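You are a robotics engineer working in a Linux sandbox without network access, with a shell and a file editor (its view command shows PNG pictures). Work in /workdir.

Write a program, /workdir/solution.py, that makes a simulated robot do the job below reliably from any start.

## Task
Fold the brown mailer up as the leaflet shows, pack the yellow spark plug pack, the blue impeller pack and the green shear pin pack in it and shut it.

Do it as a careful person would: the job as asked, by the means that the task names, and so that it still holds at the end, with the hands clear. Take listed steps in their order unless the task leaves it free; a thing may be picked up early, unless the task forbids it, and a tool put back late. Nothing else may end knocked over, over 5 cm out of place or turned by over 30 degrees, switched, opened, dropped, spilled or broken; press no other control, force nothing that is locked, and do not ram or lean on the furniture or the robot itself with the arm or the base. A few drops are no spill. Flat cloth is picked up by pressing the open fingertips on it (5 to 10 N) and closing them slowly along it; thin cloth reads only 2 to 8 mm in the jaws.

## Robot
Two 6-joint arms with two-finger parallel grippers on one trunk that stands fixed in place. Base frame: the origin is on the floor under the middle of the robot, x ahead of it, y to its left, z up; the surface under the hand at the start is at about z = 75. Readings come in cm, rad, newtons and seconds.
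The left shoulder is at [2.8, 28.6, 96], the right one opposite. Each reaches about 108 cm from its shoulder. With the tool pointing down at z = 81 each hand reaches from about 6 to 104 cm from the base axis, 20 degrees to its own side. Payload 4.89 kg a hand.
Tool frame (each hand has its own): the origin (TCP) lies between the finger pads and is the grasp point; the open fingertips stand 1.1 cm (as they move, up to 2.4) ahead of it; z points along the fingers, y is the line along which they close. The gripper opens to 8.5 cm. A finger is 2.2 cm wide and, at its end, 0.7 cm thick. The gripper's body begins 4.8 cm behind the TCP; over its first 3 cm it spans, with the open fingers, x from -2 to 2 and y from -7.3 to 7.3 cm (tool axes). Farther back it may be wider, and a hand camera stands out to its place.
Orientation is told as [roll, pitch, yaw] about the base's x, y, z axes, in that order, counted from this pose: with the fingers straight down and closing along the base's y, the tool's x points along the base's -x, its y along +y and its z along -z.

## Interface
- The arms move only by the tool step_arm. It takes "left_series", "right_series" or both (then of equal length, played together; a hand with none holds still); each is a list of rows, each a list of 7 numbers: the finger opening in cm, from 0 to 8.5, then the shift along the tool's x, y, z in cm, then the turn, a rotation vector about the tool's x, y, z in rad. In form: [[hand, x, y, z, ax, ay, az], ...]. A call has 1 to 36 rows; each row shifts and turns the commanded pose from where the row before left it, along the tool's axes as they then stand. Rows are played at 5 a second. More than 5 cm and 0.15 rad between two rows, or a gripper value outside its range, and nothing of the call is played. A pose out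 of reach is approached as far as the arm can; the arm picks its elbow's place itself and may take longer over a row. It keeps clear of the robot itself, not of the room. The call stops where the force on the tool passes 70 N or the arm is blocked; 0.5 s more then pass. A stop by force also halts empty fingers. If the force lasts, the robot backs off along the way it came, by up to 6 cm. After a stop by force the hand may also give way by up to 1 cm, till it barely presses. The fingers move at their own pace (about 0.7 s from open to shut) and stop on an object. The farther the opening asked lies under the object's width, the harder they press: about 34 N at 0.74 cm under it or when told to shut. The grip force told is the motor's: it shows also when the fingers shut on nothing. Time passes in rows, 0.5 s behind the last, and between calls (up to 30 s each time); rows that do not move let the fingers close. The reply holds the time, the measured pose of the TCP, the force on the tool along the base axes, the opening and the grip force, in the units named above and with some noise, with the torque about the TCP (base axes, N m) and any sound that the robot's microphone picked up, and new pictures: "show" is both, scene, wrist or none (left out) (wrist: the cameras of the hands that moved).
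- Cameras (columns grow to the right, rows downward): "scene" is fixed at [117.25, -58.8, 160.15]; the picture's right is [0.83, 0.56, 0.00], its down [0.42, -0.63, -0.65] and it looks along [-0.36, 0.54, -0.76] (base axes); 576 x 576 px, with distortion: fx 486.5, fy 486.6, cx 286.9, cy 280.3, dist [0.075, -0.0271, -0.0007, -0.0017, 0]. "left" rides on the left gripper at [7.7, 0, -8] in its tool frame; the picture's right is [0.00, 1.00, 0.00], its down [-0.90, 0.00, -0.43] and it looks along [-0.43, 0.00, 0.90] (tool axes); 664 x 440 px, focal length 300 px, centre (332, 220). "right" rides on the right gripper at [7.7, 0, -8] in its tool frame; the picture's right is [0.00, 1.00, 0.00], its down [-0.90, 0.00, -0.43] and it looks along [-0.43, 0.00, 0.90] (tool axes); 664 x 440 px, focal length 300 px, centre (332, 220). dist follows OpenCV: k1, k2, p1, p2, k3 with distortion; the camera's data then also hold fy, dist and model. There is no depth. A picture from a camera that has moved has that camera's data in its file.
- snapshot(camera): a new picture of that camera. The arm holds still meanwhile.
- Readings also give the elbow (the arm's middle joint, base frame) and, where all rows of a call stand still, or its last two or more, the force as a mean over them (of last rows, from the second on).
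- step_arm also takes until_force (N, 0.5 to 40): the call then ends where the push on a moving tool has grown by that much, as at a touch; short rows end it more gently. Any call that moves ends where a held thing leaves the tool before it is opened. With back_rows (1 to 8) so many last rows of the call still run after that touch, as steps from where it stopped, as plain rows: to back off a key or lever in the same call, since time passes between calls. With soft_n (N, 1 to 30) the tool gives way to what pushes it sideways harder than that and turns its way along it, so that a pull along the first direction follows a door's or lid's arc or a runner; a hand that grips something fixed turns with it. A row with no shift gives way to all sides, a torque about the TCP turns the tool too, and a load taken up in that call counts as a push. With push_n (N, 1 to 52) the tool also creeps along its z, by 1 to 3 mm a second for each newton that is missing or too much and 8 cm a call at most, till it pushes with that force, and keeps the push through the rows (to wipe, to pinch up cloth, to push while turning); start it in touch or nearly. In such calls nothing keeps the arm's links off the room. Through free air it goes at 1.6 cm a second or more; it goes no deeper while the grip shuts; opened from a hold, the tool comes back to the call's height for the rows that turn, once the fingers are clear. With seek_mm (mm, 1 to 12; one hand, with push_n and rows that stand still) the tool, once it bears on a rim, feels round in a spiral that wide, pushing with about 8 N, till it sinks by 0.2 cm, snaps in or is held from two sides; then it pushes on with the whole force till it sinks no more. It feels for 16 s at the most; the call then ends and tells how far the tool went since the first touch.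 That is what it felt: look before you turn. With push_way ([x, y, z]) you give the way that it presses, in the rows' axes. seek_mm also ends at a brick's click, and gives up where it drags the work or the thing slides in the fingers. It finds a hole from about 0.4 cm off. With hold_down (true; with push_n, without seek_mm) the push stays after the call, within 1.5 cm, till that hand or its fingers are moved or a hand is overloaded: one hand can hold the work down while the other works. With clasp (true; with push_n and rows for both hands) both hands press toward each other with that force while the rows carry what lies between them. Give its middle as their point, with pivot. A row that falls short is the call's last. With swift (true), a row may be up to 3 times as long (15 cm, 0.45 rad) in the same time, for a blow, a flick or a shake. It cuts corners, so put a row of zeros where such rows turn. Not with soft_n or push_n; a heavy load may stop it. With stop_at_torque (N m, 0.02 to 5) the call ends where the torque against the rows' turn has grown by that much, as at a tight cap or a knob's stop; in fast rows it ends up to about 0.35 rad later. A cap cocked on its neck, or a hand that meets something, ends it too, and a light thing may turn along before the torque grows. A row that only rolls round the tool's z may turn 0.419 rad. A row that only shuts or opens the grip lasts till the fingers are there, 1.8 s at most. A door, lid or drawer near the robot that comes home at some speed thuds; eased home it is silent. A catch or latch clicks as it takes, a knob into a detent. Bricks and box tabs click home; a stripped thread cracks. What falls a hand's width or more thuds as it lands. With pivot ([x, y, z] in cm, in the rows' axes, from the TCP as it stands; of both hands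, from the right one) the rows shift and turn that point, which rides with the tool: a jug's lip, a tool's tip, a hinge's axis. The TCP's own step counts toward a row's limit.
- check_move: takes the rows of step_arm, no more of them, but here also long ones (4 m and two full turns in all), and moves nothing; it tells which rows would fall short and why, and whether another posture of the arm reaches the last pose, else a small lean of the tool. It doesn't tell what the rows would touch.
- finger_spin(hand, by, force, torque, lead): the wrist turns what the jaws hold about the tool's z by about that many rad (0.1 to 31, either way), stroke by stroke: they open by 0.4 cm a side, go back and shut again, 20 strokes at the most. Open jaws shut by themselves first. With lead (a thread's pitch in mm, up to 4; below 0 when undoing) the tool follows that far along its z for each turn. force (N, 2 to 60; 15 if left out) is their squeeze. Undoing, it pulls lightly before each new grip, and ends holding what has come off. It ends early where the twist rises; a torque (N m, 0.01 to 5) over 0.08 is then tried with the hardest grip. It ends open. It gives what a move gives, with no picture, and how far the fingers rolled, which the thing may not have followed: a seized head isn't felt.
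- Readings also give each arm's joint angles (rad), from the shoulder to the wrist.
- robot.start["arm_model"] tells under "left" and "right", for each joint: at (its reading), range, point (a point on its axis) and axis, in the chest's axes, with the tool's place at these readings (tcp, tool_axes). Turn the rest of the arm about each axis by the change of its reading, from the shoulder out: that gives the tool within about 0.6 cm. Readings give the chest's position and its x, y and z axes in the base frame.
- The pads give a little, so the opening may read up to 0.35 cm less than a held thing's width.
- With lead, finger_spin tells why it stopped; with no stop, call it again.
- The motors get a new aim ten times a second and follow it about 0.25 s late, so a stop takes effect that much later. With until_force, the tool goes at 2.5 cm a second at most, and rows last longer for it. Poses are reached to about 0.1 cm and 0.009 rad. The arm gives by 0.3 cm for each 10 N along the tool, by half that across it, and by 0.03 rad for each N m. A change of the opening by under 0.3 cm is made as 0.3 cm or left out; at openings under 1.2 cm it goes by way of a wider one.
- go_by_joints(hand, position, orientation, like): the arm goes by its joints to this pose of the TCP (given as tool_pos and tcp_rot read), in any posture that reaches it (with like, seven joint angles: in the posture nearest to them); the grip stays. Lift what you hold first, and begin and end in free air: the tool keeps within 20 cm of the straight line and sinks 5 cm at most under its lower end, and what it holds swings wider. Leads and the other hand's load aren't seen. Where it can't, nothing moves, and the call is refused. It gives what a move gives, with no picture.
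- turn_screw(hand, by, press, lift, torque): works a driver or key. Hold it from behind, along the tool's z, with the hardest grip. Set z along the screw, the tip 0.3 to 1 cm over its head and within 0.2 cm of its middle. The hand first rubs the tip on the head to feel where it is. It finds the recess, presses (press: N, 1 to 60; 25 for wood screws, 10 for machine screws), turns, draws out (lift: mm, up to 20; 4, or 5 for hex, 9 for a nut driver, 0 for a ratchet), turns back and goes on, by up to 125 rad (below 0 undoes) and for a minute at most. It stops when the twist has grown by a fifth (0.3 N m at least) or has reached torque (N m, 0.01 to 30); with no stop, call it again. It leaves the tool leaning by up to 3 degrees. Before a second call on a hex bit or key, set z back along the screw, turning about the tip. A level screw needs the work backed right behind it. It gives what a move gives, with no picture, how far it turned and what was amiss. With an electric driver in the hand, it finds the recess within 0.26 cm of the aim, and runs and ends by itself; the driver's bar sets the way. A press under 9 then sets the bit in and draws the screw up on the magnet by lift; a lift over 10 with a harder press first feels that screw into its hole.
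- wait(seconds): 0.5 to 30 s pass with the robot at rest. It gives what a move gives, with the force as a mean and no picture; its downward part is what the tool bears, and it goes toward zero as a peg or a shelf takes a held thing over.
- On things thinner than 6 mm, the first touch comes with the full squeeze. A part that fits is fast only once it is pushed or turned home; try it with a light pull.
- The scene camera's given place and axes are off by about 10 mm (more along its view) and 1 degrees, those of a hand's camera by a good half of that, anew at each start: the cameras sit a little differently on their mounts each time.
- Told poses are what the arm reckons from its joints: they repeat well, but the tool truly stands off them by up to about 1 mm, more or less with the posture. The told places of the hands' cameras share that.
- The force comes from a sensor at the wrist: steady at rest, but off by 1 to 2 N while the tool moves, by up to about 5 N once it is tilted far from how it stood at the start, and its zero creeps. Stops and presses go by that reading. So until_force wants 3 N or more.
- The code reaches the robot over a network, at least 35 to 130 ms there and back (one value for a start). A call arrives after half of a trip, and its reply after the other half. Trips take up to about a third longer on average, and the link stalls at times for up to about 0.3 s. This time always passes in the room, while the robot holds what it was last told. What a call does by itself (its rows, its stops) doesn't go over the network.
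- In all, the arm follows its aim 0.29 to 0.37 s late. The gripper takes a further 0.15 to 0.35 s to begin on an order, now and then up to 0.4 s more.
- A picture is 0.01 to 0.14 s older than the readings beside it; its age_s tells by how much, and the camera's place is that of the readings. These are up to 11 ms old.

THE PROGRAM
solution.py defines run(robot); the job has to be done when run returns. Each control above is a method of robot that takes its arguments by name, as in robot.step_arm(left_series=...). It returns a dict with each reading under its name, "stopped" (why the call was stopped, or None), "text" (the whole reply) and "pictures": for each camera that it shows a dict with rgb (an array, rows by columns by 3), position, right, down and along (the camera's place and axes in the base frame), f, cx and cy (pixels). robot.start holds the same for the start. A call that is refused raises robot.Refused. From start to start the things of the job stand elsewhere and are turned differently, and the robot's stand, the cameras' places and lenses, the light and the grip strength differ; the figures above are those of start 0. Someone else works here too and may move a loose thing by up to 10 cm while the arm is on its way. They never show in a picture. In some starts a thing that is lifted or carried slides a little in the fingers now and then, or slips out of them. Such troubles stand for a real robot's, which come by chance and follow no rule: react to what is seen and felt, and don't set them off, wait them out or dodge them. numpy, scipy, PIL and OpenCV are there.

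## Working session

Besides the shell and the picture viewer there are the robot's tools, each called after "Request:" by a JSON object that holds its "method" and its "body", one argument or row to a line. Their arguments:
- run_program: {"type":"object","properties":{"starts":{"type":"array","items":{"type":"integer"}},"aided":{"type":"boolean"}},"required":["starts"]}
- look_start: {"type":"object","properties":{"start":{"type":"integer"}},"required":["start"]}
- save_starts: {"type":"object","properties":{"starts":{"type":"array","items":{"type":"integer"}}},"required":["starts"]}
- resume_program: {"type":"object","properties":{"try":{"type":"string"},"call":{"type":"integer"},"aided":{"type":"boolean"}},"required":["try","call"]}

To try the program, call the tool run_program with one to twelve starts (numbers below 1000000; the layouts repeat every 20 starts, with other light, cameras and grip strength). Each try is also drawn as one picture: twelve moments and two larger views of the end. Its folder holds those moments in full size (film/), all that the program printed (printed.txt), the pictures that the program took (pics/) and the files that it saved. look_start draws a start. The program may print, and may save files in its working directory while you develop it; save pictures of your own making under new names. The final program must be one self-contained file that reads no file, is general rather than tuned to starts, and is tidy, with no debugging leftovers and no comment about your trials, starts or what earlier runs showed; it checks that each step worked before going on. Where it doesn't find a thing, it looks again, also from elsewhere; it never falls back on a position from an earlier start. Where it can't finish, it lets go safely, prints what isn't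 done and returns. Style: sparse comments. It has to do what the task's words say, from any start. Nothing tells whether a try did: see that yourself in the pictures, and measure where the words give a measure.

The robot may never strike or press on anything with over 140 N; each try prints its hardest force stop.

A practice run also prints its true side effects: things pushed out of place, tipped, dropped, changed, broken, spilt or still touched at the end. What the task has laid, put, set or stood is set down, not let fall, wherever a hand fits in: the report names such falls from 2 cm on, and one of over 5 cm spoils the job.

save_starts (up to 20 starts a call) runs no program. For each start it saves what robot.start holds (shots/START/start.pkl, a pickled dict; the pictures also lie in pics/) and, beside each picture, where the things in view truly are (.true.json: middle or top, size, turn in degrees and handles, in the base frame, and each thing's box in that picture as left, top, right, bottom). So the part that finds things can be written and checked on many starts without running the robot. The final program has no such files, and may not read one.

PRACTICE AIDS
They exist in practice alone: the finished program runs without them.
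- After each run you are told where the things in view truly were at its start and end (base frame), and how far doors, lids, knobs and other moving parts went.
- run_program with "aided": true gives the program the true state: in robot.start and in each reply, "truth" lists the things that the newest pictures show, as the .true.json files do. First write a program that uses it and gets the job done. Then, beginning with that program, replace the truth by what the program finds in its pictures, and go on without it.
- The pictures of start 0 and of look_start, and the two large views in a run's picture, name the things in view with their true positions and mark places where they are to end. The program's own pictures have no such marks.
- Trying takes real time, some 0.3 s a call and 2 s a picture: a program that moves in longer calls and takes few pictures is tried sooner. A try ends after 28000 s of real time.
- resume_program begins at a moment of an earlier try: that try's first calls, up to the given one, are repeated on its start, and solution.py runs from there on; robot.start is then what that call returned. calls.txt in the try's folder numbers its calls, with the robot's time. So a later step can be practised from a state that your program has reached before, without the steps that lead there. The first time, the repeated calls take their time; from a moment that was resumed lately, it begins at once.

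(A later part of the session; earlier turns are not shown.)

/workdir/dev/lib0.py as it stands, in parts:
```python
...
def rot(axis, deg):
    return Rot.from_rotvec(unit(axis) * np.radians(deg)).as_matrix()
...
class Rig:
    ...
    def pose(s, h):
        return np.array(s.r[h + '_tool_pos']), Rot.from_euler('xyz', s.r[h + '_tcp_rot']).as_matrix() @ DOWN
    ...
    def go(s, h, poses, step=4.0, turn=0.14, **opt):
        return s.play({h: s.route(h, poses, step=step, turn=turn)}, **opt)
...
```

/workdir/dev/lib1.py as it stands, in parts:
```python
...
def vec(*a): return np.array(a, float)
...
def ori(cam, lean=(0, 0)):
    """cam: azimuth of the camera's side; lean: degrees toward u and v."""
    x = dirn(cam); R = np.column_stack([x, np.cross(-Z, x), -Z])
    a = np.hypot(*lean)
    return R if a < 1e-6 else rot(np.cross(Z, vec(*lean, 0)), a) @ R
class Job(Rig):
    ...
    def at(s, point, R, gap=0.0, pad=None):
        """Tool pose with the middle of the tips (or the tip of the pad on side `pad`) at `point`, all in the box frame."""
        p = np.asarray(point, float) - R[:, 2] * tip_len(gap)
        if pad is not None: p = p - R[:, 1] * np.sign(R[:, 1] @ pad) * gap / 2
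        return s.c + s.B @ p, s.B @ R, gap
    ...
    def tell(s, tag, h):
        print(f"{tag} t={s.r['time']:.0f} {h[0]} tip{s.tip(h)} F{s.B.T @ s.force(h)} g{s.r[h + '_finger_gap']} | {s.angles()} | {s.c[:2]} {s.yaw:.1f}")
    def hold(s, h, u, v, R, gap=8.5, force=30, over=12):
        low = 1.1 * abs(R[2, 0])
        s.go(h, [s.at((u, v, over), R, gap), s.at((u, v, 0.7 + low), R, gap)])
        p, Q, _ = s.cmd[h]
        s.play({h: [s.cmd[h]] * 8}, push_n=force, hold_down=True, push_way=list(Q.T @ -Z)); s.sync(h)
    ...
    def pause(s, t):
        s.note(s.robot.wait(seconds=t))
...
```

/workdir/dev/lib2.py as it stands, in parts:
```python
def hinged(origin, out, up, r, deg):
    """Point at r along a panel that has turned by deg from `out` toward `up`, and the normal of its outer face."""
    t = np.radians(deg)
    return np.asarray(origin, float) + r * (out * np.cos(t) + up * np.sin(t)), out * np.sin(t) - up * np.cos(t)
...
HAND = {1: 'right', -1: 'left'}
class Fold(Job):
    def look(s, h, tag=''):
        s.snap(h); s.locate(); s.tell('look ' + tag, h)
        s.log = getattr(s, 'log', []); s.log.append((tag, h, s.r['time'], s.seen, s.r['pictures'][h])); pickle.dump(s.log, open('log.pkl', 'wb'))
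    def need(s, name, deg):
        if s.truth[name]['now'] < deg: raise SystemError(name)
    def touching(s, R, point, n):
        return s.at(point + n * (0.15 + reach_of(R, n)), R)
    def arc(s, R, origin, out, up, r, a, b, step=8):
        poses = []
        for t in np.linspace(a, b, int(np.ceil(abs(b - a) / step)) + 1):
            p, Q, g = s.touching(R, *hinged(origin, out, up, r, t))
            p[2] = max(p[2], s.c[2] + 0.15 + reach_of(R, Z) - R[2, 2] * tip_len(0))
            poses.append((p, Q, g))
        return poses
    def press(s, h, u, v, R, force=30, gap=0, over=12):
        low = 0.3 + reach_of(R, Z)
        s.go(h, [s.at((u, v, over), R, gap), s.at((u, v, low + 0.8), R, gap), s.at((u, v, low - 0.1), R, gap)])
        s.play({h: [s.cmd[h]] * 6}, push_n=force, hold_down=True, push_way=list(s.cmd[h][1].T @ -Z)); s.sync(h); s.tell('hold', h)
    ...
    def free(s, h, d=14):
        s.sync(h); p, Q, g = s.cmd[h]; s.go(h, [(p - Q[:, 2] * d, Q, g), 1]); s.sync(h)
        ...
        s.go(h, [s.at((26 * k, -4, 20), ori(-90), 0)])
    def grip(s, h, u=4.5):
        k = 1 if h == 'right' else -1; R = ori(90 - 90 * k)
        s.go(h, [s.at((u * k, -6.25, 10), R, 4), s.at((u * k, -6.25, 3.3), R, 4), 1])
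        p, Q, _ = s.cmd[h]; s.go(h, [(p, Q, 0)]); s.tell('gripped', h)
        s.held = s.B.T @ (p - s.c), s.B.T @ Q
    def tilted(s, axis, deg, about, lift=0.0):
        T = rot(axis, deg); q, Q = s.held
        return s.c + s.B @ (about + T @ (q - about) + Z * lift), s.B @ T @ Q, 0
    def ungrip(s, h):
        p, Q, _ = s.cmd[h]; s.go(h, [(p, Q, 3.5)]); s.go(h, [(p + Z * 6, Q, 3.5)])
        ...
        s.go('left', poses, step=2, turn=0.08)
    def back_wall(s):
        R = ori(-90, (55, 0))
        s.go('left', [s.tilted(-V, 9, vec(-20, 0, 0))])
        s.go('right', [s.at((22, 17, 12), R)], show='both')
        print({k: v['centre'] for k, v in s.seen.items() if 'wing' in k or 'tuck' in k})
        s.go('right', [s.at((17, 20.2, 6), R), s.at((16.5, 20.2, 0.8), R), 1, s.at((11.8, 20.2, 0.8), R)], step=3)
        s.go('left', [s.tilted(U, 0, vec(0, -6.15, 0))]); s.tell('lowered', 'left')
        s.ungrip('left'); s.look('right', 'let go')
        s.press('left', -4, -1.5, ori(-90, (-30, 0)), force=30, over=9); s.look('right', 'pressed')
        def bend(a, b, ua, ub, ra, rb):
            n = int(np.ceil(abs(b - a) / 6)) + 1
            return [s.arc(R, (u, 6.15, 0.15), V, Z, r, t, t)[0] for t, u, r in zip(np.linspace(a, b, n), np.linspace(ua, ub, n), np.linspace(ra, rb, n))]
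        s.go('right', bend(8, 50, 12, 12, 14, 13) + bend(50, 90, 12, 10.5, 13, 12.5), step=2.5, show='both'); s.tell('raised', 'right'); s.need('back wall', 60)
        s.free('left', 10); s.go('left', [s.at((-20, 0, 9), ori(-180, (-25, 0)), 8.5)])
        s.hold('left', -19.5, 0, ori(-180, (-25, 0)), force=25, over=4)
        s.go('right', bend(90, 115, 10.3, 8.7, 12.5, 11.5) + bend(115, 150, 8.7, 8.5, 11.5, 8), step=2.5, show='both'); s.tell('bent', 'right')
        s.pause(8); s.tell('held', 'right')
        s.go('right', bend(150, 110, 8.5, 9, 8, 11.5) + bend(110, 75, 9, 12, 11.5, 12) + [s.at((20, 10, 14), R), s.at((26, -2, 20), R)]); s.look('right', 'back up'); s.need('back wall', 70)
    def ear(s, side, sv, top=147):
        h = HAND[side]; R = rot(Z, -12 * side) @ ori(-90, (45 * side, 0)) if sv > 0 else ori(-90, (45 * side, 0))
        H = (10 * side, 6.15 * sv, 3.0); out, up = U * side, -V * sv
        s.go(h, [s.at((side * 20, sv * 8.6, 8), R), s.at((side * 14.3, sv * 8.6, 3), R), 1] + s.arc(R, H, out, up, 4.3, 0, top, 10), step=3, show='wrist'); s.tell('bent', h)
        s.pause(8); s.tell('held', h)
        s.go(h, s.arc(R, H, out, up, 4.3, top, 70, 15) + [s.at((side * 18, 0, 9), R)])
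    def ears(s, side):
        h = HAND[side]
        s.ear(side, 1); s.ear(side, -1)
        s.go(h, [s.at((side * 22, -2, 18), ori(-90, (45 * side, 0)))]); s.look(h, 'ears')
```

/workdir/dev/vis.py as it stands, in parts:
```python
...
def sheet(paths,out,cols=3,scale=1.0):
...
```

View /workdir/v/s.png

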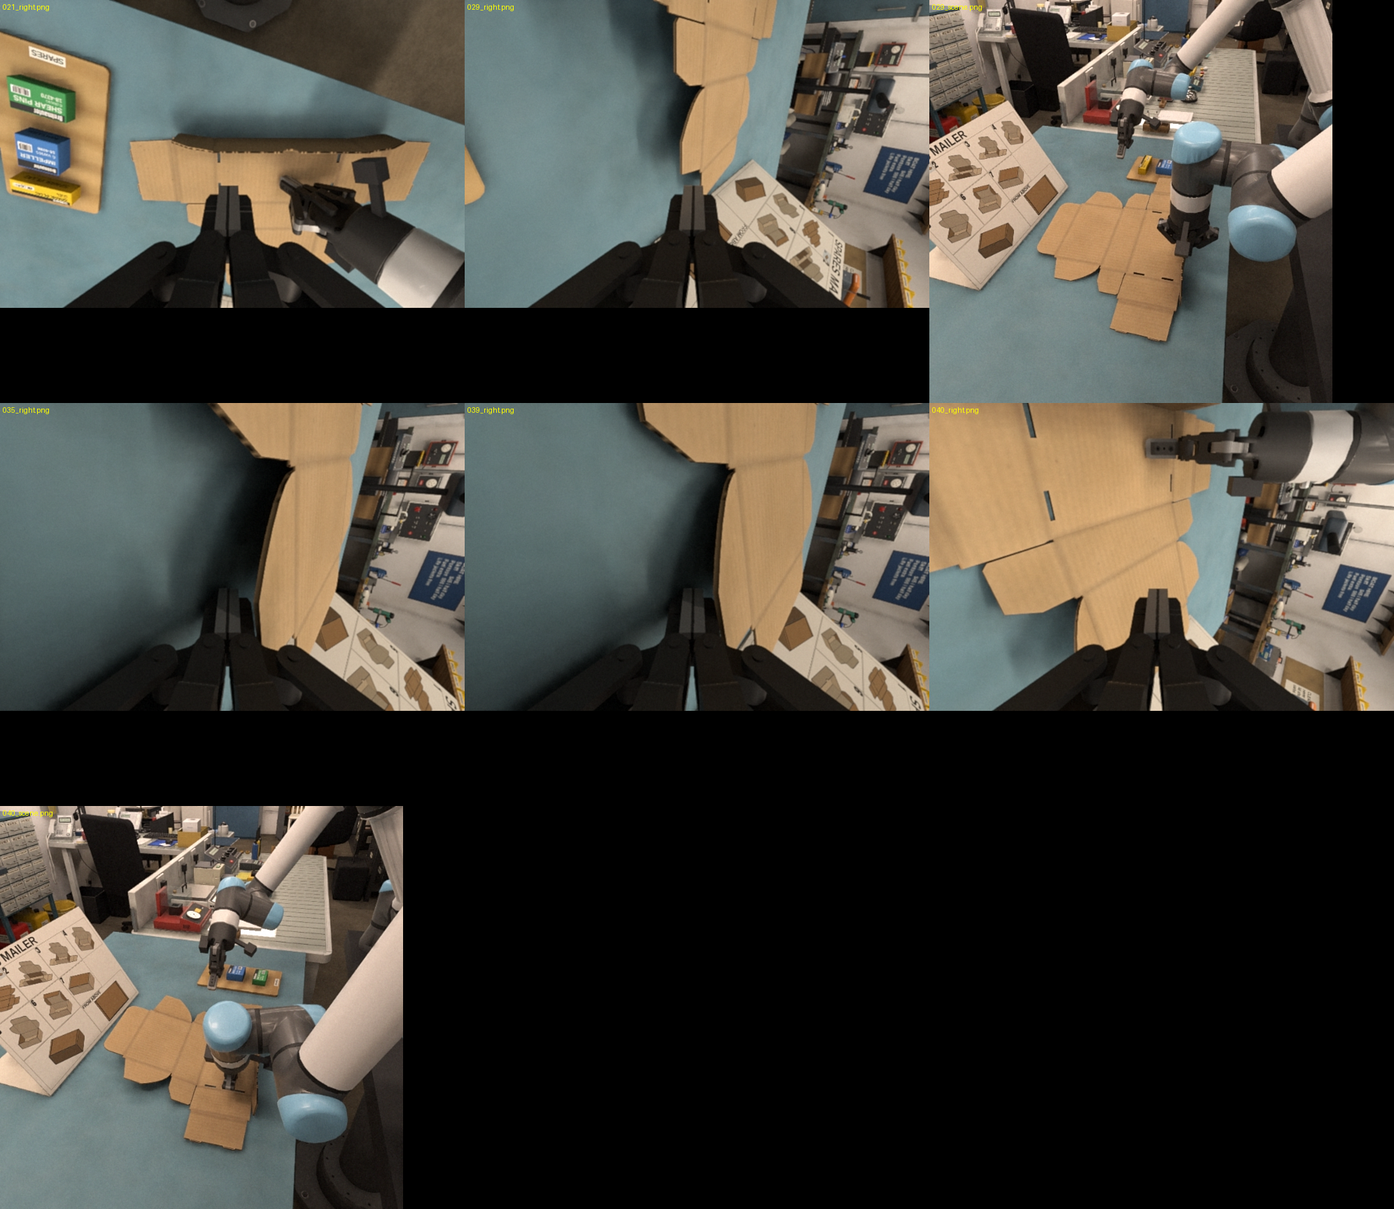

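```bash
cd /workdir
python3 - <<'EOF'
s=open('dev/lib2.py').read()
a=s.index("    def back_wall("); b=s.index("    def ear(")
new='''    def back_wall(s):
        R = ori(-90, (55, 0))
        s.go('left', [s.tilted(-V, 9, vec(-20, 0, 0))])
        s.go('right', [s.at((16, 24, 10), R), s.at((11, 26.2, 5), R), s.at((10.7, 26.2, 0.8), R), 1, s.at((6, 26.2, 0.8), R)], step=3, show='both')
        print({k: v['centre'] for k, v in s.seen.items() if 'wing' in k or 'tuck' in k})
        s.go('left', [s.tilted(U, 0, vec(0, -6.15, 0))]); s.tell('lowered', 'left')
        s.ungrip('left')
        s.press('left', -4, -1.5, ori(-90, (-30, 0)), force=30, over=9); s.look('right', 'pressed')
        def sweep(keys):
            keys = np.array(keys, float); poses = []
            for a, b in zip(keys, keys[1:]):
                for t, r, u, back, shaft in np.linspace(a, b, int(np.ceil(abs(b[0] - a[0]) / 6)) + 1)[1:]:
                    Q = rot(-U, back) @ R; point, n = hinged((u, 6.15, 0.15), V, Z, r, t)
                    slope = Q[:, 2] * shaft; slope[0] = 0
                    poses.append(s.touching(Q, point + slope, n))
            return poses
        s.go('right', sweep([(9, 19.8, 6, 0, 3.4), (30, 19.8, 6.2, 5, 3.2), (62, 19.5, 6.8, 30, 2.5)]), step=2.5, show='both'); s.tell('half', 'right')
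        s.go('right', sweep([(62, 19.5, 6.8, 30, 2.5), (72, 12, 8, 30, 0), (90, 9, 8.2, 20, 0)]), step=2.5, show='both'); s.tell('raised', 'right'); s.need('back wall', 60)
        s.free('left', 10); s.go('left', [s.at((-20, 0, 9), ori(-180, (-25, 0)), 8.5)])
        s.hold('left', -19.5, 0, ori(-180, (-25, 0)), force=25, over=4)
        s.go('right', sweep([(90, 9, 8.2, 20, 0), (115, 8.5, 8.2, 0, 0), (150, 7.5, 8.2, 0, 0)]), step=2.5, show='both'); s.tell('bent', 'right')
        s.pause(8); s.tell('held', 'right')
        s.go('right', sweep([(150, 7.5, 8.2, 0, 0), (115, 8.5, 8.2, 0, 0), (72, 9, 8.2, 25, 0)]) + [s.at((18, 11, 10), R), s.at((26, -2, 20), R)]); s.look('right', 'back up'); s.need('back wall', 70)
'''
open('dev/lib2.py','w').write(s[:a]+new+s[b:])
EOF
cat > dev/e14.py <<'EOF'
def run(robot):
    g = Fold(robot); g.c = vec(46.66, 19.2, 75); g.yaw = -90; g.B = rot(Z, -90)
    p, Q = g.pose('left'); g.held = g.B.T @ (p - g.c), g.B.T @ Q; g.cmd['left'] = (p, Q, 0)
    try:
        g.back_wall()
        g.free('left', 10); g.grip('left'); g.ears(1)
    except SystemError as e: print('failed', e)
EOF
cat dev/lib0.py dev/lib1.py dev/lib2.py dev/e14.py > solution.py; cat runs/026_start2/calls.txt | tail -18
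```

```text
13 39.7 s snapshot
14 39.8 s snapshot
15 41.6 s step_arm
16 43.3 s step_arm
17 47.1 s step_arm
18 48.6 s step_arm
19 50.4 s step_arm
20 51.7 s step_arm
21 54.0 s step_arm
22 56.4 s step_arm
23 57.5 s step_arm
24 58.9 s step_arm
25 60.0 s step_arm
26 60.1 s snapshot
27 63.9 s step_arm
28 65.8 s step_arm
29 65.9 s snapshot
30 70.1 s step_arm
```

Request:
{"method": "resume_program", "body": {
  "try": "runs/026_start2",
  "call": 19,
  "aided": true
}}

```text
start 2: the program ran to its end; ended at 97 s after 18 calls; force stops 0; side effects: spares left roll is still touched; spares left inner is still touched; picture: runs/027_start2/film.png
truly, at the start (base frame, cm): brown mailer middle [46.3, 17.7, 75.1], turned -74.0 degrees; yellow spark plug pack middle [59.5, -17.5, 77.1], turned -91.0 degrees; brown mailer inside top [46.6, 17.8, 75.3], turned -74.0 degrees; blue impeller pack middle [52.5, -17.4, 77.2], turned -91.0 degrees; green shear pin pack middle [44.5, -17.2, 76.9], turned -91.0 degrees; brown mailer lid middle [64.0, 22.9, 75.1], turned to -0.0 degrees (shut 90.0, open 0.0); brown mailer tuck flap middle [72.4, 25.4, 75.1], turned to -0.0 degrees (shut 90.0, open 0.0); spares board middle [51.0, -17.3, 75.4], turned -91.0 degrees; mailer leaflet middle [91.1, 19.5, 88.3], turned -93.0 degrees; brown mailer right lid wing middle [67.3, 11.9, 75.1], turned to 0.0 degrees (shut 90.0, open 0.0); brown mailer left lid wing middle [60.8, 34.0, 75.1], turned to 0.0 degrees (shut 90.0, open 0.0); brown mailer back wall middle [55.2, 20.3, 75.1], turned to -0.0 degrees (shut 90.0, open 0.0); used spark plug middle [62.4, -49.5, 79.4], turned 180.0 degrees; used spark plug middle [66.0, -49.5, 79.4], turned 180.0 degrees; brown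 mailer right back ear middle [58.6, 8.1, 75.1], turned to 0.0 degrees (shut 90.0, open 0.0); brown mailer left back ear middle [51.5, 32.5, 75.1], turned to 0.0 degrees (shut 90.0, open 0.0)
truly, at the end (base frame, cm): brown mailer middle [38.6, 23.2, 75.2], turned -108.0 degrees; yellow spark plug pack middle [59.5, -17.5, 77.1], turned -91.0 degrees; brown mailer inside top [39.0, 23.1, 75.3], turned -108.0 degrees; blue impeller pack middle [52.5, -17.4, 77.2], turned -91.0 degrees; green shear pin pack middle [44.5, -17.2, 76.9], turned -91.0 degrees; brown mailer left wall top middle [43.8, 39.4, 75.1], turned to 0.4 degrees (shut 90.0, open 0.0); brown mailer left inner wall middle [44.8, 42.7, 75.2], turned to -0.2 degrees (shut 90.0, open 0.0); brown mailer left outer wall middle [42.7, 36.1, 75.1], turned to -0.1 degrees (shut 90.0, open 0.0); brown mailer left back ear middle [50.6, 32.8, 77.0], turned to 1.3 degrees (shut 90.0, open 0.0); brown mailer left front ear middle [35.9, 37.4, 78.1], turned to -8.2 degrees (shut 90.0, open 0.0); brown mailer left lid wing middle [57.0, 29.5, 83.1], turned to 1.1 degrees (shut 90.0, open 0.0); brown mailer back wall middle [46.9, 20.6, 77.0], turned to 35.9 degrees (shut 90.0, open 0.0); brown mailer front wall middle [32.5, 25.2, 78.3], turned to 84.4 degrees (shut 90.0, open 0.0); brown mailer right lid wing middle [50.0, 7.5, 83.1], turned to 1.3 degrees (shut 90.0, open 0.0); spares board middle [51.0, -17.3, 75.4], turned -91.0 degrees; brown mailer lid middle [53.5, 18.5, 83.0], turned to 7.7 degrees (shut 90.0, open 0.0)
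truly, parts that move: brown mailer lid turns from 90 (shut) to 0 (open) degrees: -0 at the start, -0 to 14.9 on the way, 7.7 at the end; brown mailer tuck flap turns from 90 (shut) to 0 (open) degrees: -0 at the start, -0 to -0 on the way, 0 at the end; brown mailer right lid wing turns from 90 (shut) to 0 (open) degrees: 0 at the start, 0 to 2.7 on the way, 1.3 at the end; brown mailer left lid wing turns from 90 (shut) to 0 (open) degrees: 0 at the start, 0 to 1.2 on the way, 1.1 at the end; brown mailer back wall turns from 90 (shut) to 0 (open) degrees: -0 at the start, -0 to 88.4 on the way, 35.9 at the end; brown mailer right back ear turns from 90 (shut) to 0 (open) degrees: 0 at the start, 0 to 0.1 on the way, 0.1 at the end; brown mailer left back ear turns from 90 (shut) to 0 (open) degrees: 0 at the start, 0 to 1.3 on the way, 1.3 at the end; brown mailer front wall turns from 90 (shut) to 0 (open) degrees: 85 at the start, 84.4 to 95.4 on the way, 84.4 at the end
{'right lid wing': [65.2, 8.2, 79.7], 'tuck flap': [73.9, 19.7, 77.9]}
lowered t=58 l tip[-4.54 -6.18  3.15] F[-1.6 -0.5 -0.1] g0.31 | backwall=2 frontwall=95 Lfrontear=-8 Linnerwall=1 Louterwall=1 Lwalltop=1 lid=1 | [46.66 19.2 ] -90.0
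hold t=66 l tip[-4.02 -1.45  0.32] F[ 2.3 -5.1 30.4] g0.0 | backwall=7 frontwall=85 Lfrontear=-8 Linnerwall=1 Louterwall=1 Lwalltop=1 lid=5 | [46.66 19.2 ] -90.0
look pressed t=66 r tip[ 7.5  25.84  0.89] F[ 2.69 -0.41  0.9 ] g0.0 | backwall=7 frontwall=85 Lfrontear=-8 Linnerwall=1 Louterwall=1 Lwalltop=1 lid=5 | [46.64 19.64] -87.7
half t=69 r tip[ 6.86 15.59 15.64] F[3.65 1.25 1.9 ] g0.0 | backwall=58 frontwall=85 Lfrontear=-8 Linnerwall=1 Lwalltop=1 lid=10 | [46.64 19.64] -87.7
raised t=71 r tip[8.3  7.46 9.28] F[4.18 1.93 3.4 ] g0.0 | backwall=88 frontwall=85 Lfrontear=-8 Llidwing=1 Lwalltop=1 lid=15 Rlidwing=1 | [46.64 19.64] -87.7
bent t=82 r tip[8.38 0.07 5.01] F[ 2.5 -0.1  2.2] g0.0 | backwall=62 Lfrontear=-8 Llidwing=1 lid=12 Rlidwing=3 | [46.64 19.64] -87.7
held t=91 r tip[8.37 0.09 5.01] F[ 2.49 -0.3   1.3 ] g0.0 | backwall=62 Lfrontear=-8 Llidwing=1 lid=12 Rlidwing=3 | [46.64 19.64] -87.7
look back up t=96 r tip[26.27 15.67 20.05] F[1.96 0.1  1.1 ] g0.0 | backwall=36 frontwall=84 Lbackear=1 Lfrontear=-8 Llidwing=1 lid=8 Rlidwing=1 | [38.6  23.21] -107.5
failed back wall
```

```bash
cd /workdir
python3 - <<'EOF'
s=open('dev/lib2.py').read()
a=s.index("        s.go('right', sweep([(9, 19.8"); b=s.index("    def ear(")
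new='''        s.go('right', sweep([(9, 19.8, 6, 0, 3.4), (30, 19.8, 6.2, 5, 3.2), (55, 19.5, 6.8, 35, 2.5), (56, 14, 7.5, 35, 1.5), (60, 8, 8, 35, 0), (90, 7, 8.2, 20, 0)]), step=2.5, show='both'); s.tell('raised', 'right'); s.need('back wall', 60)
        s.go('right', sweep([(90, 7, 8.2, 20, 0), (60, 8, 8, 35, 0), (36, 8, 8.2, 38, 0)]), show='both'); s.tell('eased', 'right')
        s.free('left', 10); s.go('left', [s.at((-20, 0, 9), ori(-180, (-25, 0)), 8.5)])
        s.hold('left', -19.5, 0, ori(-180, (-25, 0)), force=25, over=4); s.look('left', 'held')
        s.go('right', sweep([(36, 8, 8.2, 38, 0), (60, 8, 8, 35, 0), (90, 7, 8.2, 20, 0), (115, 7, 8.2, 0, 0), (150, 6, 8.2, 0, 0)]), step=2.5, show='both'); s.tell('bent', 'right')
        s.pause(8); s.tell('held', 'right')
        s.go('right', sweep([(150, 6, 8.2, 0, 0), (115, 7, 8.2, 0, 0), (72, 9, 8.2, 25, 0)]) + [s.at((18, 11, 10), R), s.at((26, -2, 20), R)]); s.look('right', 'back up'); s.need('back wall', 70)
'''
open('dev/lib2.py','w').write(s[:a]+new+s[b:])
EOF
cat dev/lib0.py dev/lib1.py dev/lib2.py dev/e14.py > solution.py
```

```text
(no output)
```

Request:
{"method": "resume_program", "body": {
  "try": "runs/026_start2",
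  "call": 19,
  "aided": true
}}

```text
start 2: the program ran to its end; ended at 143 s after 30 calls; force stops 0; side effects: spares front is still touched; picture: runs/028_start2/film.png
truly, at the start (base frame, cm): brown mailer middle [46.3, 17.7, 75.1], turned -74.0 degrees; yellow spark plug pack middle [59.5, -17.5, 77.1], turned -91.0 degrees; brown mailer inside top [46.6, 17.8, 75.3], turned -74.0 degrees; blue impeller pack middle [52.5, -17.4, 77.2], turned -91.0 degrees; green shear pin pack middle [44.5, -17.2, 76.9], turned -91.0 degrees; brown mailer lid middle [64.0, 22.9, 75.1], turned to -0.0 degrees (shut 90.0, open 0.0); brown mailer tuck flap middle [72.4, 25.4, 75.1], turned to -0.0 degrees (shut 90.0, open 0.0); spares board middle [51.0, -17.3, 75.4], turned -91.0 degrees; mailer leaflet middle [91.1, 19.5, 88.3], turned -93.0 degrees; brown mailer right lid wing middle [67.3, 11.9, 75.1], turned to 0.0 degrees (shut 90.0, open 0.0); brown mailer left lid wing middle [60.8, 34.0, 75.1], turned to 0.0 degrees (shut 90.0, open 0.0); brown mailer back wall middle [55.2, 20.3, 75.1], turned to -0.0 degrees (shut 90.0, open 0.0); used spark plug middle [62.4, -49.5, 79.4], turned 180.0 degrees; used spark plug middle [66.0, -49.5, 79.4], turned 180.0 degrees; brown mailer right back ear middle [58.6, 8.1, 75.1], turned to 0.0 degrees (shut 90.0, open 0.0); brown mailer left back ear middle [51.5, 32.5, 75.1], turned to 0.0 degrees (shut 90.0, open 0.0)
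truly, at the end (base frame, cm): brown mailer middle [46.8, 20.0, 75.2], turned -86.0 degrees; yellow spark plug pack middle [59.5, -17.5, 77.1], turned -91.0 degrees; brown mailer inside top [47.2, 20.0, 75.3], turned -86.0 degrees; blue impeller pack middle [52.5, -17.4, 77.2], turned -91.0 degrees; brown mailer front wall middle [40.7, 19.5, 78.3], turned to 90.0 degrees (shut 90.0, open 0.0); brown mailer left front ear middle [39.4, 32.2, 78.2], turned to -8.2 degrees (shut 90.0, open 0.0); brown mailer left outer wall middle [45.8, 33.4, 75.2], turned to 0.6 degrees (shut 90.0, open 0.0); brown mailer back wall middle [53.6, 20.5, 78.2], turned to 77.4 degrees (shut 90.0, open 0.0); brown mailer left wall top middle [45.6, 36.9, 75.2], turned to -0.6 degrees (shut 90.0, open 0.0); brown mailer right front ear middle [44.1, 9.5, 78.2], turned to 85.1 degrees (shut 90.0, open 0.0); brown mailer lid middle [54.1, 20.5, 87.3], turned to 14.6 degrees (shut 90.0, open 0.0); brown mailer left back ear middle [53.0, 33.2, 78.0], turned to -6.2 degrees (shut 90.0, open 0.0); brown mailer left lid wing middle [53.2, 32.0, 87.4], turned to 1.1 degrees (shut 90.0, open 0.0); brown mailer right lid wing middle [54.3, 9.0, 87.4], turned to 15.0 degrees (shut 90.0, open 0.0); brown mailer left inner wall middle [45.3, 40.3, 75.2], turned to 0.5 degrees (shut 90.0, open 0.0); brown mailer right back ear middle [51.7, 9.8, 78.7], turned to 79.6 degrees (shut 90.0, open 0.0)
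truly, parts that move: brown mailer lid turns from 90 (shut) to 0 (open) degrees: -0 at the start, -0 to 18.2 on the way, 14.6 at the end; brown mailer tuck flap turns from 90 (shut) to 0 (open) degrees: -0 at the start, -0 to -0 on the way, -0 at the end; brown mailer right lid wing turns from 90 (shut) to 0 (open) degrees: 0 at the start, 0 to 15 on the way, 15 at the end; brown mailer left lid wing turns from 90 (shut) to 0 (open) degrees: 0 at the start, 0 to 1.2 on the way, 1.1 at the end; brown mailer back wall turns from 90 (shut) to 0 (open) degrees: -0 at the start, -0 to 144.1 on the way, 77.4 at the end; brown mailer right back ear turns from 90 (shut) to 0 (open) degrees: 0 at the start, -18.1 to 134.9 on the way, 79.6 at the end; brown mailer left back ear turns from 90 (shut) to 0 (open) degrees: 0 at the start, -18.1 to 0.3 on the way, -6.2 at the end; brown mailer front wall turns from 90 (shut) to 0 (open) degrees: 89.9 at the start, 82.7 to 95.4 on the way, 90 at the end
1 Louterwall=1 Lwalltop=1 lid=5 | [46.66 19.2 ] -90.0
look pressed t=66 r tip[ 7.49 25.79  0.88] F[ 2.38 -0.6   0.9 ] g0.0 | backwall=7 frontwall=85 Lfrontear=-8 Linnerwall=1 Louterwall=1 Lwalltop=1 lid=5 | [46.68 19.62] -87.7
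raised t=71 r tip[8.29 7.46 7.42] F[1.01 5.16 6.  ] g0.0 | backwall=91 frontwall=85 Lfrontear=-8 Lwalltop=1 lid=12 Rlidwing=1 | [46.68 19.62] -87.7
eased t=74 r tip[ 8.29 13.33  3.82] F[ 4.57 -0.88  3.  ] g0.0 | backwall=40 frontwall=85 Lfrontear=-8 Linnerwall=1 Lwalltop=1 lid=16 Rlidwing=1 | [46.68 19.62] -87.7
look held t=82 l tip[-19.25   0.34   0.67] F[ 3.3  -1.53 24.4 ] g8.56 | backwall=39 Lfrontear=-8 lid=16 Rlidwing=1 | [46.89 19.89] -86.0
bent t=87 r tip[8.35 1.62 4.89] F[ 2.37  3.84 17.8 ] g0.0 | backwall=140 Lbackear=-5 Lfrontear=-8 Linnerwall=1 Llidwing=1 Lwalltop=-1 Rbackear=-5 Rfrontear=-8 Rlidwing=3 | [46.89 19.89] -86.0
held t=95 r tip[8.36 1.37 4.57] F[ 2.94 -0.91 11.4 ] g0.0 | backwall=144 Lbackear=-18 Lfrontear=-8 Linnerwall=1 Llidwing=1 Lwalltop=-1 Rbackear=-18 Rfrontear=-8 Rlidwing=3 | [46.89 19.89] -86.0
look back up t=101 r tip[26.06 -2.04 20.07] F[ 2.07 -0.55  1.5 ] g0.0 | backwall=87 frontwall=83 Lbackear=-6 Lfrontear=-8 Linnerwall=1 Llidwing=1 Lwalltop=-1 lid=18 Rlidwing=1 | [46.88 19.9 ] -86.0
gripped t=107 l tip[-4.47 -6.19  3.14] F[0.11 0.19 0.7 ] g0.28 | backwall=85 frontwall=90 Lbackear=-6 Lfrontear=-8 Linnerwall=0 Llidwing=1 Lwalltop=-1 lid=18 Rfrontear=-8 | [46.88 19.9 ] -86.0
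bent t=113 r tip[7.11 2.59 3.04] F[ 1.79 -1.63  1.5 ] g0.0 | backwall=80 frontwall=90 Lfrontear=-8 Louterwall=1 Lwalltop=-1 lid=15 Rbackear=135 Rfrontear=-8 Rlidwing=15 Rwalltop=1 | [46.88 19.9 ] -86.0
held t=122 r tip[7.13 2.66 3.05] F[ 1.81 -1.33  1.5 ] g0.0 | backwall=78 frontwall=90 Lfrontear=-8 Louterwall=1 Lwalltop=-1 lid=15 Rbackear=135 Rfrontear=-8 Rlidwing=15 Rwalltop=1 | [46.88 19.9 ] -86.0
bent t=130 r tip[ 7.16 -2.7   3.05] F[ 2.9 -0.1  1.3] g0.0 | backwall=78 frontwall=90 Lfrontear=-8 Louterwall=1 Lwalltop=-1 lid=15 Rbackear=80 Rfrontear=144 Rlidwing=15 Rwalltop=1 | [46.88 19.9 ] -86.0
held t=139 r tip[ 7.17 -2.69  3.05] F[ 1.79 -0.23  1.1 ] g0.0 | backwall=78 frontwall=90 Lfrontear=-8 Louterwall=1 Lwalltop=-1 lid=15 Rbackear=80 Rfrontear=144 Rlidwing=15 Rwalltop=1 | [46.88 19.9 ] -86.0
look ears t=143 r tip[22.16 -1.91 18.02] F[ 1.6  -0.11  1.6 ] g0.0 | backwall=77 frontwall=90 Lbackear=-6 Lfrontear=-8 Linnerwall=0 Llidwing=1 Louterwall=1 Lwalltop=-1 lid=15 Rbackear=80 Rfrontear=85 Rlidwing=15 | [46.81 19.97] -86.0
```

```bash
cd /workdir
python3 - <<'EOF'
s=open('dev/lib2.py').read()
a=s.index("    def grip(")
new='''    def grip(s, h, u=4.5, lean=20):
        k = 1 if h == 'right' else -1; R = ori(90 - 90 * k, (lean * k, 0))
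        s.go(h, [s.at((u * k + k * 2, -6.3, 10), R, 4), s.at((u * k, -6.25, 3.5), R, 4), 1])
        p, Q, _ = s.cmd[h]; s.go(h, [(p, Q, 0)]); s.tell('gripped', h)
        s.held = s.B.T @ (p - s.c), s.B.T @ Q
    def tilted(s, axis, deg, about, lift=0.0):
        T = rot(axis, deg); q, Q = s.held
        return s.c + s.B @ (about + T @ (q - about) + Z * lift), s.B @ T @ Q, 0
    def ungrip(s, h):
        p, Q, _ = s.cmd[h]; s.go(h, [(p, Q, 3.5)]); s.go(h, [(p - Q[:, 2] * 7, Q, 3.5)])
    def place(s, centre, yaw):
        s.grip('left'); poses = []; y0 = s.yaw; s.c = np.r_[centre, s.c[2]]
        for b in np.linspace(0, 1, 5):
            s.yaw = y0 + (yaw - y0) * b; s.B = rot(Z, s.yaw); poses.append(s.tilted(U, 0, Z))
        s.go('left', poses, step=2, turn=0.08)
    def back_wall(s):
        R = ori(-90, (55, 0))
        s.go('left', [s.tilted(-V, 9, vec(-20, 0, 0))])
        s.go('right', [s.at((16, 24, 10), R), s.at((11, 26.2, 5), R), s.at((10.7, 26.2, 0.8), R), 1, s.at((6, 26.2, 0.8), R)], step=3)
        s.go('left', [s.tilted(U, 0, vec(0, -6.15, 0))])
        s.ungrip('left')
        s.press('left', -4, -1.5, ori(-90, (-30, 0)), force=30, over=9); s.look('right', 'pressed')
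        def sweep(keys):
            keys = np.array(keys, float); poses = []
            for a, b in zip(keys, keys[1:]):
                for t, r, u, back, shaft in np.linspace(a, b, int(np.ceil(abs(b[0] - a[0]) / 6)) + 1)[1:]:
                    Q = rot(-U, back) @ R; point, n = hinged((u, 6.15, 0.15), V, Z, r, t)
                    slope = Q[:, 2] * shaft; slope[0] = 0
                    poses.append(s.touching(Q, point + slope, n))
            return poses
        low = [(9, 19.8, 6, 0, 3.4), (24, 19.8, 6.2, 0, 3.2)]; high = [(75, 19.5, 6.6, 10, 2.8)]
        s.go('right', sweep(low + high), step=2.5, show='both'); s.tell('raised', 'right'); s.need('back wall', 50)
        s.go('right', [3] + sweep(high + low[1:]), show='both'); s.tell('eased', 'right')
        s.free('left', 10); s.go('left', [s.at((-20, 0, 9), ori(-180, (-25, 0)), 8.5)])
        s.hold('left', -19.5, 0, ori(-180, (-25, 0)), force=25, over=4); s.look('left', 'held')
        s.go('right', sweep(low[1:] + [(55, 19.5, 6.4, 20, 3), (72, 19, 6.8, 38, 1), (73, 13, 7.5, 38, 0), (76, 7.5, 8, 35, 0), (90, 6.5, 8.2, 22, 0)]), step=2.5, show='both'); s.tell('upright', 'right')
        s.go('right', sweep([(90, 6.5, 8.2, 22, 0), (115, 6.5, 8.2, 0, 0), (152, 6.5, 8.2, 0, 0)]), step=2.5, show='both'); s.tell('bent', 'right')
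        s.pause(8); s.tell('held', 'right')
        s.go('right', sweep([(152, 6.5, 8.2, 0, 0), (115, 6.5, 8.2, 0, 0), (78, 7, 8.2, 32, 0)]) + [s.at((19, 12, 9), rot(-U, 25) @ R), s.at((26, -2, 20), R)]); s.look('right', 'back up'); s.need('back wall', 70)
    def ear(s, side, sv, top=152):
        h = HAND[side]; R = rot(Z, -8 * side * sv) @ ori(-90, (55 * side, 0))
        H = (10 * side, 6.15 * sv, 1.4); out, up = U * side, -V * sv
        s.go(h, [s.at((side * 19, sv * 8.9, 5), R), s.at((side * 15, sv * 8.9, 1.4), R), 1] + s.arc(R, H, out, up, 4.9, 0, top, 10), step=3, show='wrist'); s.tell('bent', h)
        s.pause(6); s.tell('held', h)
        s.go(h, s.arc(R, H, out, up, 4.9, top, 80, 18) + [s.at((side * 19, 0, 4), R)])
    def ears(s, side):
        h = HAND[side]
        s.ear(side, 1); s.ear(side, -1)
        s.go(h, [s.at((side * 24, -2, 14), ori(-90, (45 * side, 0)))]); s.look(h, 'ears')
    def side_wall(s, side, about):
        h, o = HAND[side], HAND[-side]; out = U * side; R = ori(-90, (55 * side, 0))
        s.go(o, [s.tilted(-V * side, 6, -out * about)])
        s.go(h, [s.at(out * 26 + Z * 8, R), s.at(out * 25.2 + Z * 1.3, R), 1, s.at(out * 22.5 + Z * 0.8, R), s.at(out * 20.6 + Z * 0.8, R)], step=3, show='wrist'); s.tell('under', h)
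        s.go(o, [s.tilted(U, 0, Z)])
        path = []
        for t in np.arange(8, 89, 8):
            Q = ori(-90, (np.interp(t, [40, 88], [55, 45]) * side, 0)); path.append(s.touching(Q, *hinged(out * 10.33 + Z * 0.15, out, Z, 10.4, t)))
        s.go(h, path, show='both'); s.tell('up', h)
        def roll(psi, r=4.0):
            top, _ = hinged(out * 10.33 + Z * 6.45, Z, -out, 0.67, psi / 2); point, n = hinged(top, Z, -out, r, psi)
            inner = point + n * 0.15; lean = min(45, 90 - psi / 2); Q = ori(-90, (lean * side, 0))
            across = out * np.cos(np.radians(lean)) - Z * np.sin(np.radians(lean))
            inner = inner + n * 0.75 * max(0, across @ n)
            gap = min(psi / 9, 6.6) if psi < 90 else (10.5 - inner @ out) / (across @ out)
            return s.at(inner + across * gap / 2, Q, gap)
        for a, b in ((0, 90), (90, 135), (135, 180)):
            s.go(h, [roll(t) for t in np.arange(a + 7.5, b + 1, 7.5)], show='both'); s.tell('roll %d' % b, h)
        p, Q, _ = s.cmd[h]
        s.go(h, [(p, Q, 0.3), 2], show='wrist'); s.tell('pinched', h)
        s.go(h, [(p, Q, 3), 3, (p + Z * 8, Q, 3), s.at(out * 18 - V * 2 + Z * 20, Q, 0)]); s.look(h, 'side')
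'''
open('dev/lib2.py','w').write(s[:a]+new)
EOF
cat > dev/e14.py <<'EOF'
def run(robot):
    g = Fold(robot); g.c = vec(46.66, 19.2, 75); g.yaw = -90; g.B = rot(Z, -90)
    p, Q = g.pose('left'); g.held = g.B.T @ (p - g.c), g.B.T @ Q; g.cmd['left'] = (p, Q, 0)
    try:
        g.back_wall()
        g.free('left', 10); g.place(g.c[:2], -90); g.ears(1); g.side_wall(1, 20)
    except SystemError as e: print('failed', e)
EOF
cat dev/lib0.py dev/lib1.py dev/lib2.py dev/e14.py > solution.py
```

```text
(no output)
```

Request:
{"method": "resume_program", "body": {
  "try": "runs/026_start2",
  "call": 19,
  "aided": true
}}

```text
start 2: the program ran to its end; ended at 162 s after 42 calls; force stops 0; side effects: spares front is still touched; picture: runs/029_start2/film.png
truly, at the start (base frame, cm): brown mailer middle [46.3, 17.7, 75.1], turned -74.0 degrees; yellow spark plug pack middle [59.5, -17.5, 77.1], turned -91.0 degrees; brown mailer inside top [46.6, 17.8, 75.3], turned -74.0 degrees; blue impeller pack middle [52.5, -17.4, 77.2], turned -91.0 degrees; green shear pin pack middle [44.5, -17.2, 76.9], turned -91.0 degrees; brown mailer lid middle [64.0, 22.9, 75.1], turned to -0.0 degrees (shut 90.0, open 0.0); brown mailer tuck flap middle [72.4, 25.4, 75.1], turned to -0.0 degrees (shut 90.0, open 0.0); spares board middle [51.0, -17.3, 75.4], turned -91.0 degrees; mailer leaflet middle [91.1, 19.5, 88.3], turned -93.0 degrees; brown mailer right lid wing middle [67.3, 11.9, 75.1], turned to 0.0 degrees (shut 90.0, open 0.0); brown mailer left lid wing middle [60.8, 34.0, 75.1], turned to 0.0 degrees (shut 90.0, open 0.0); brown mailer back wall middle [55.2, 20.3, 75.1], turned to -0.0 degrees (shut 90.0, open 0.0); used spark plug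 middle [62.4, -49.5, 79.4], turned 180.0 degrees; used spark plug middle [66.0, -49.5, 79.4], turned 180.0 degrees; brown mailer right back ear middle [58.6, 8.1, 75.1], turned to 0.0 degrees (shut 90.0, open 0.0); brown mailer left back ear middle [51.5, 32.5, 75.1], turned to 0.0 degrees (shut 90.0, open 0.0)
truly, at the end (base frame, cm): brown mailer middle [46.5, 20.1, 75.2], turned -90.0 degrees; yellow spark plug pack middle [59.5, -17.4, 77.1], turned -91.0 degrees; brown mailer inside top [46.9, 20.1, 75.3], turned -90.0 degrees; blue impeller pack middle [52.5, -17.3, 77.2], turned -91.0 degrees; green shear pin pack middle [44.4, -12.5, 76.9], turned -91.0 degrees; brown mailer front wall middle [40.4, 20.0, 78.3], turned to 90.1 degrees (shut 90.0, open 0.0); brown mailer left front ear middle [40.0, 32.7, 78.2], turned to -8.2 degrees (shut 90.0, open 0.0); brown mailer left outer wall middle [46.5, 33.6, 75.2], turned to 0.6 degrees (shut 90.0, open 0.0); brown mailer back wall middle [53.2, 20.1, 78.3], turned to 81.1 degrees (shut 90.0, open 0.0); brown mailer left wall top middle [46.5, 37.0, 75.2], turned to 1.1 degrees (shut 90.0, open 0.0); brown mailer left back ear middle [53.5, 32.8, 78.1], turned to -8.5 degrees (shut 90.0, open 0.0); brown mailer right lid wing middle [54.6, 8.5, 87.4], turned to 1.4 degrees (shut 90.0, open 0.0); brown mailer right inner wall middle [46.6, 8.3, 82.4], turned to 64.6 degrees (shut 90.0, open 0.0); brown mailer lid middle [54.6, 20.1, 87.3], turned to 0.4 degrees (shut 90.0, open 0.0); brown mailer left lid wing middle [54.5, 31.6, 87.4], turned to 1.1 degrees (shut 90.0, open 0.0); brown mailer left inner wall middle [46.5, 40.5, 75.4], turned to 0.9 degrees (shut 90.0, open 0.0)
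truly, parts that move: brown mailer lid turns from 90 (shut) to 0 (open) degrees: -0 at the start, -0 to 9.7 on the way, 0.4 at the end; brown mailer tuck flap turns from 90 (shut) to 0 (open) degrees: -0 at the start, -0 to -0 on the way, 0 at the end; brown mailer right lid wing turns from 90 (shut) to 0 (open) degrees: 0 at the start, 0 to 2.1 on the way, 1.4 at the end; brown mailer left lid wing turns from 90 (shut) to 0 (open) degrees: 0 at the start, 0 to 1.2 on the way, 1.1 at the end; brown mailer back wall turns from 90 (shut) to 0 (open) degrees: -0 at the start, -0 to 145.8 on the way, 81.1 at the end; brown mailer right back ear turns from 90 (shut) to 0 (open) degrees: 0 at the start, -22.6 to 144.5 on the way, 89.9 at the end; brown mailer left back ear turns from 90 (shut) to 0 (open) degrees: 0 at the start, -22.6 to 0.3 on the way, -8.5 at the end; brown mailer front wall turns from 90 (shut) to 0 (open) degrees: 89.9 at the start, 84.6 to 95.4 on the way, 90.1 at the end
6 r tip[6.29 2.58 1.44] F[ 2.2 -1.3  1.2] g0.0 | backwall=80 frontwall=90 Lfrontear=-8 Lwalltop=-0 lid=1 Rbackear=144 Rfrontear=-8 Rlidwing=1 | [46.63 19.9 ] -90.0
held t=122 r tip[6.29 2.59 1.46] F[ 2.  -1.4  1.4] g0.0 | backwall=78 frontwall=90 Lfrontear=-8 Lwalltop=-0 lid=1 Rbackear=144 Rfrontear=-8 Rlidwing=1 | [46.63 19.9 ] -90.0
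bent t=130 r tip[ 6.39 -2.83  1.44] F[3.9 0.1 1.9] g0.0 | backwall=78 frontwall=90 Lbackear=-9 Lfrontear=-8 Lwalltop=-0 Rbackear=85 Rfrontear=150 Rlidwing=1 | [46.63 19.9 ] -90.0
held t=137 r tip[ 6.39 -2.81  1.44] F[ 3.5 -0.   1.8] g0.0 | backwall=78 frontwall=90 Lbackear=-9 Lfrontear=-8 Lwalltop=-0 Rbackear=85 Rfrontear=150 Rlidwing=1 | [46.63 19.9 ] -90.0
look ears t=140 r tip[24.15 -2.04 13.99] F[ 1.2 -0.7  1.1] g0.0 | backwall=78 frontwall=90 Lbackear=-9 Lfrontear=-8 Linnerwall=0 Llidwing=1 Lwalltop=-0 lid=1 Rfrontear=88 | [46.57 19.99] -90.0
under t=144 r tip[21.45 -0.02  2.01] F[19.7 -2.  52.3] g0.0 | backwall=77 frontwall=86 Lbackear=-9 Lfrontear=-8 Louterwall=3 Lwalltop=1 Rbackear=85 Rfrontear=88 Rinnerwall=1 Routerwall=3 Rwalltop=2 | [46.57 19.99] -90.0
up t=148 r tip[11.41 -0.11 10.55] F[ 2.2 -0.4  0.6] g0.0 | backwall=77 frontwall=90 Lbackear=-8 Lfrontear=-8 Louterwall=1 Lwalltop=1 Rbackear=87 Rfrontear=89 Rinnerwall=5 Rlidwing=1 Routerwall=82 Rwalltop=6 | [46.57 19.99] -90.0
roll 90 t=151 r tip[ 8.26 -0.11  4.89] F[2.  0.5 4.3] g6.63 | backwall=78 frontwall=90 Lfrontear=-8 Louterwall=1 Lwalltop=1 lid=1 Rbackear=96 Rfrontear=90 Rinnerwall=17 Rlidwing=1 Routerwall=89 Rwalltop=66 | [46.57 19.99] -90.0
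roll 135 t=154 r tip[ 8.72 -0.09  3.35] F[ 0.4 -0.3  4.2] g4.12 | backwall=79 frontwall=90 Lfrontear=-8 Louterwall=1 Lwalltop=1 lid=1 Rbackear=93 Rfrontear=90 Rinnerwall=78 Rlidwing=1 Routerwall=90 Rwalltop=55 | [46.57 19.99] -90.0
roll 180 t=156 r tip[ 9.88 -0.14  2.85] F[-6.4  1.1  6.7] g1.55 | backwall=80 frontwall=90 Lbackear=-8 Lfrontear=-8 Louterwall=1 Lwalltop=1 lid=1 Rbackear=90 Rfrontear=90 Rinnerwall=116 Rlidwing=1 Routerwall=90 Rwalltop=54 | [46.57 19.99] -90.0
pinched t=157 r tip[ 9.96 -0.12  2.78] F[-4.1 -1.5  7.1] g1.33 | backwall=81 frontwall=90 Lbackear=-8 Lfrontear=-8 Louterwall=1 Lwalltop=1 lid=1 Rbackear=90 Rfrontear=90 Rinnerwall=117 Rlidwing=1 Routerwall=90 Rwalltop=57 | [46.57 19.99] -90.0
look side t=162 r tip[18.15 -2.07 19.96] F[-0.1  0.1 -0.1] g0.0 | backwall=81 frontwall=90 Lbackear=-8 Lfrontear=-8 Linnerwall=1 Llidwing=1 Louterwall=1 Lwalltop=1 Rinnerwall=65 Rlidwing=1 | [46.53 20.07] -90.0
```

```bash
cd /workdir; head -14 runs/029_start2/printed.txt; ls runs/029_start2/pics | grep png | tr '\n' ' '; cat runs/029_start2/calls.txt | tail -43 | tr '\n' ';'; python3 -c "
import sys; sys.path.insert(0,'dev')
from vis import *
import glob
p=sorted(glob.glob('runs/029_start2/pics/*right.png'))
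sheet(p[-9:],'v/s.png',3,0.8)"
```

```text
hold t=66 l tip[-3.98 -1.44  0.32] F[ 1.9 -3.5 29.5] g0.0 | backwall=7 frontwall=85 Lfrontear=-8 Linnerwall=1 Louterwall=0 Lwalltop=1 lid=5 | [46.66 19.2 ] -90.0
look pressed t=66 r tip[ 7.5  25.8   0.88] F[ 2.89 -0.32  0.7 ] g0.0 | backwall=7 frontwall=85 Lfrontear=-8 Linnerwall=1 Louterwall=0 Lwalltop=1 lid=5 | [46.68 19.62] -87.7
raised t=69 r tip[ 6.68 12.03 17.1 ] F[2.63 0.8  1.1 ] g0.0 | backwall=70 frontwall=85 Lfrontear=-8 Linnerwall=1 Llidwing=1 Lwalltop=1 lid=10 | [46.68 19.62] -87.7
eased t=72 r tip[ 6.21 24.57  5.42] F[ 2.18 -0.49  1.6 ] g0.0 | backwall=29 frontwall=85 Lfrontear=-8 Linnerwall=1 Lwalltop=1 lid=1 | [46.68 19.62] -87.7
look held t=81 l tip[-19.22   0.37   0.66] F[ 6.71 -2.98 25.5 ] g8.56 | backwall=29 Lfrontear=-8 Llidwing=1 lid=0 | [46.9  19.89] -86.0
upright t=85 r tip[8.32 7.37 6.79] F[3.39 2.57 3.4 ] g0.0 | backwall=89 Lfrontear=-8 Linnerwall=1 Lwalltop=-1 lid=2 | [46.9  19.89] -86.0
bent t=88 r tip[8.26 1.14 4.97] F[ 0.77  8.07 15.6 ] g0.0 | backwall=141 Lbackear=-7 Lfrontear=-8 Linnerwall=1 Llidwing=1 Rbackear=-7 Rfrontear=-8 Rlidwing=2 | [46.9  19.89] -86.0
held t=97 r tip[8.25 0.83 4.55] F[1.52 1.7  7.3 ] g0.0 | backwall=146 Lbackear=-23 Lfrontear=-8 Linnerwall=1 Llidwing=1 Lwalltop=-0 Rbackear=-23 Rfrontear=-8 Rlidwing=2 | [46.9  19.89] -86.0
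look back up t=102 r tip[26.14 -1.38 20.01] F[ 2.08 -0.4   1.3 ] g0.0 | backwall=85 frontwall=85 Lbackear=-9 Lfrontear=-8 Linnerwall=1 Llidwing=1 Lwalltop=-1 Rlidwing=2 | [46.63 19.9 ] -87.1
gripped t=108 l tip[-4.42 -6.28  3.33] F[ 0.59 -0.23 -1.1 ] g0.28 | backwall=83 frontwall=90 Lbackear=-9 Lfrontear=-8 Linnerwall=0 Llidwing=1 Lwalltop=-1 lid=1 Rfrontear=-8 | [46.63 19.9 ] -87.1
bent t=116 r tip[6.29 2.58 1.44] F[ 2.2 -1.3  1.2] g0.0 | backwall=80 frontwall=90 Lfrontear=-8 Lwalltop=-0 lid=1 Rbackear=144 Rfrontear=-8 Rlidwing=1 | [46.63 19.9 ] -90.0
held t=122 r tip[6.29 2.59 1.46] F[ 2.  -1.4  1.4] g0.0 | backwall=78 frontwall=90 Lfrontear=-8 Lwalltop=-0 lid=1 Rbackear=144 Rfrontear=-8 Rlidwing=1 | [46.63 19.9 ] -90.0
bent t=130 r tip[ 6.39 -2.83  1.44] F[3.9 0.1 1.9] g0.0 | backwall=78 frontwall=90 Lbackear=-9 Lfrontear=-8 Lwalltop=-0 Rbackear=85 Rfrontear=150 Rlidwing=1 | [46.63 19.9 ] -90.0
held t=137 r tip[ 6.39 -2.81  1.44] F[ 3.5 -0.   1.8] g0.0 | backwall=78 frontwall=90 Lbackear=-9 Lfrontear=-8 Lwalltop=-0 Rbackear=85 Rfrontear=150 Rlidwing=1 | [46.63 19.9 ] -90.0
039_right.png 040_right.png 040_scene.png 041_right.png 041_scene.png 047_left.png 048_right.png 048_scene.png 049_right.png 049_scene.png 054_right.png 060_right.png 065_right.png 071_right.png 073_right.png 075_right.png 075_scene.png 076_right.png 076_scene.png 077_right.png 077_scene.png 078_right.png 078_scene.png 079_right.png 081_right.png 19 50.4 s step_arm;20 51.5 s step_arm;21 56.5 s step_arm;22 57.7 s step_arm;23 59.0 s step_arm;24 60.1 s step_arm;25 63.9 s step_arm;26 65.8 s step_arm;27 65.9 s snapshot;28 69.3 s step_arm;29 72.4 s step_arm;30 74.0 s step_arm;31 76.9 s step_arm;32 78.3 s step_arm;33 80.6 s step_arm;34 80.7 s snapshot;35 85.1 s step_arm;36 88.3 s step_arm;37 96.9 s wait;38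 102.2 s step_arm;39 102.3 s snapshot;40 103.9 s step_arm;41 106.2 s step_arm;42 108.0 s step_arm;43 109.7 s step_arm;44 115.9 s step_arm;45 122.5 s wait;46 124.6 s step_arm;47 130.0 s step_arm;48 136.6 s wait;49 138.9 s step_arm;50 140.2 s step_arm;51 140.3 s snapshot;52 141.3 s step_arm;53 143.8 s step_arm;54 144.8 s step_arm;55 147.7 s step_arm;56 150.9 s step_arm;57 153.5 s step_arm;58 155.6 s step_arm;59 157.1 s step_arm;60 162.3 s step_arm;61 162.4 s snapshot;
```

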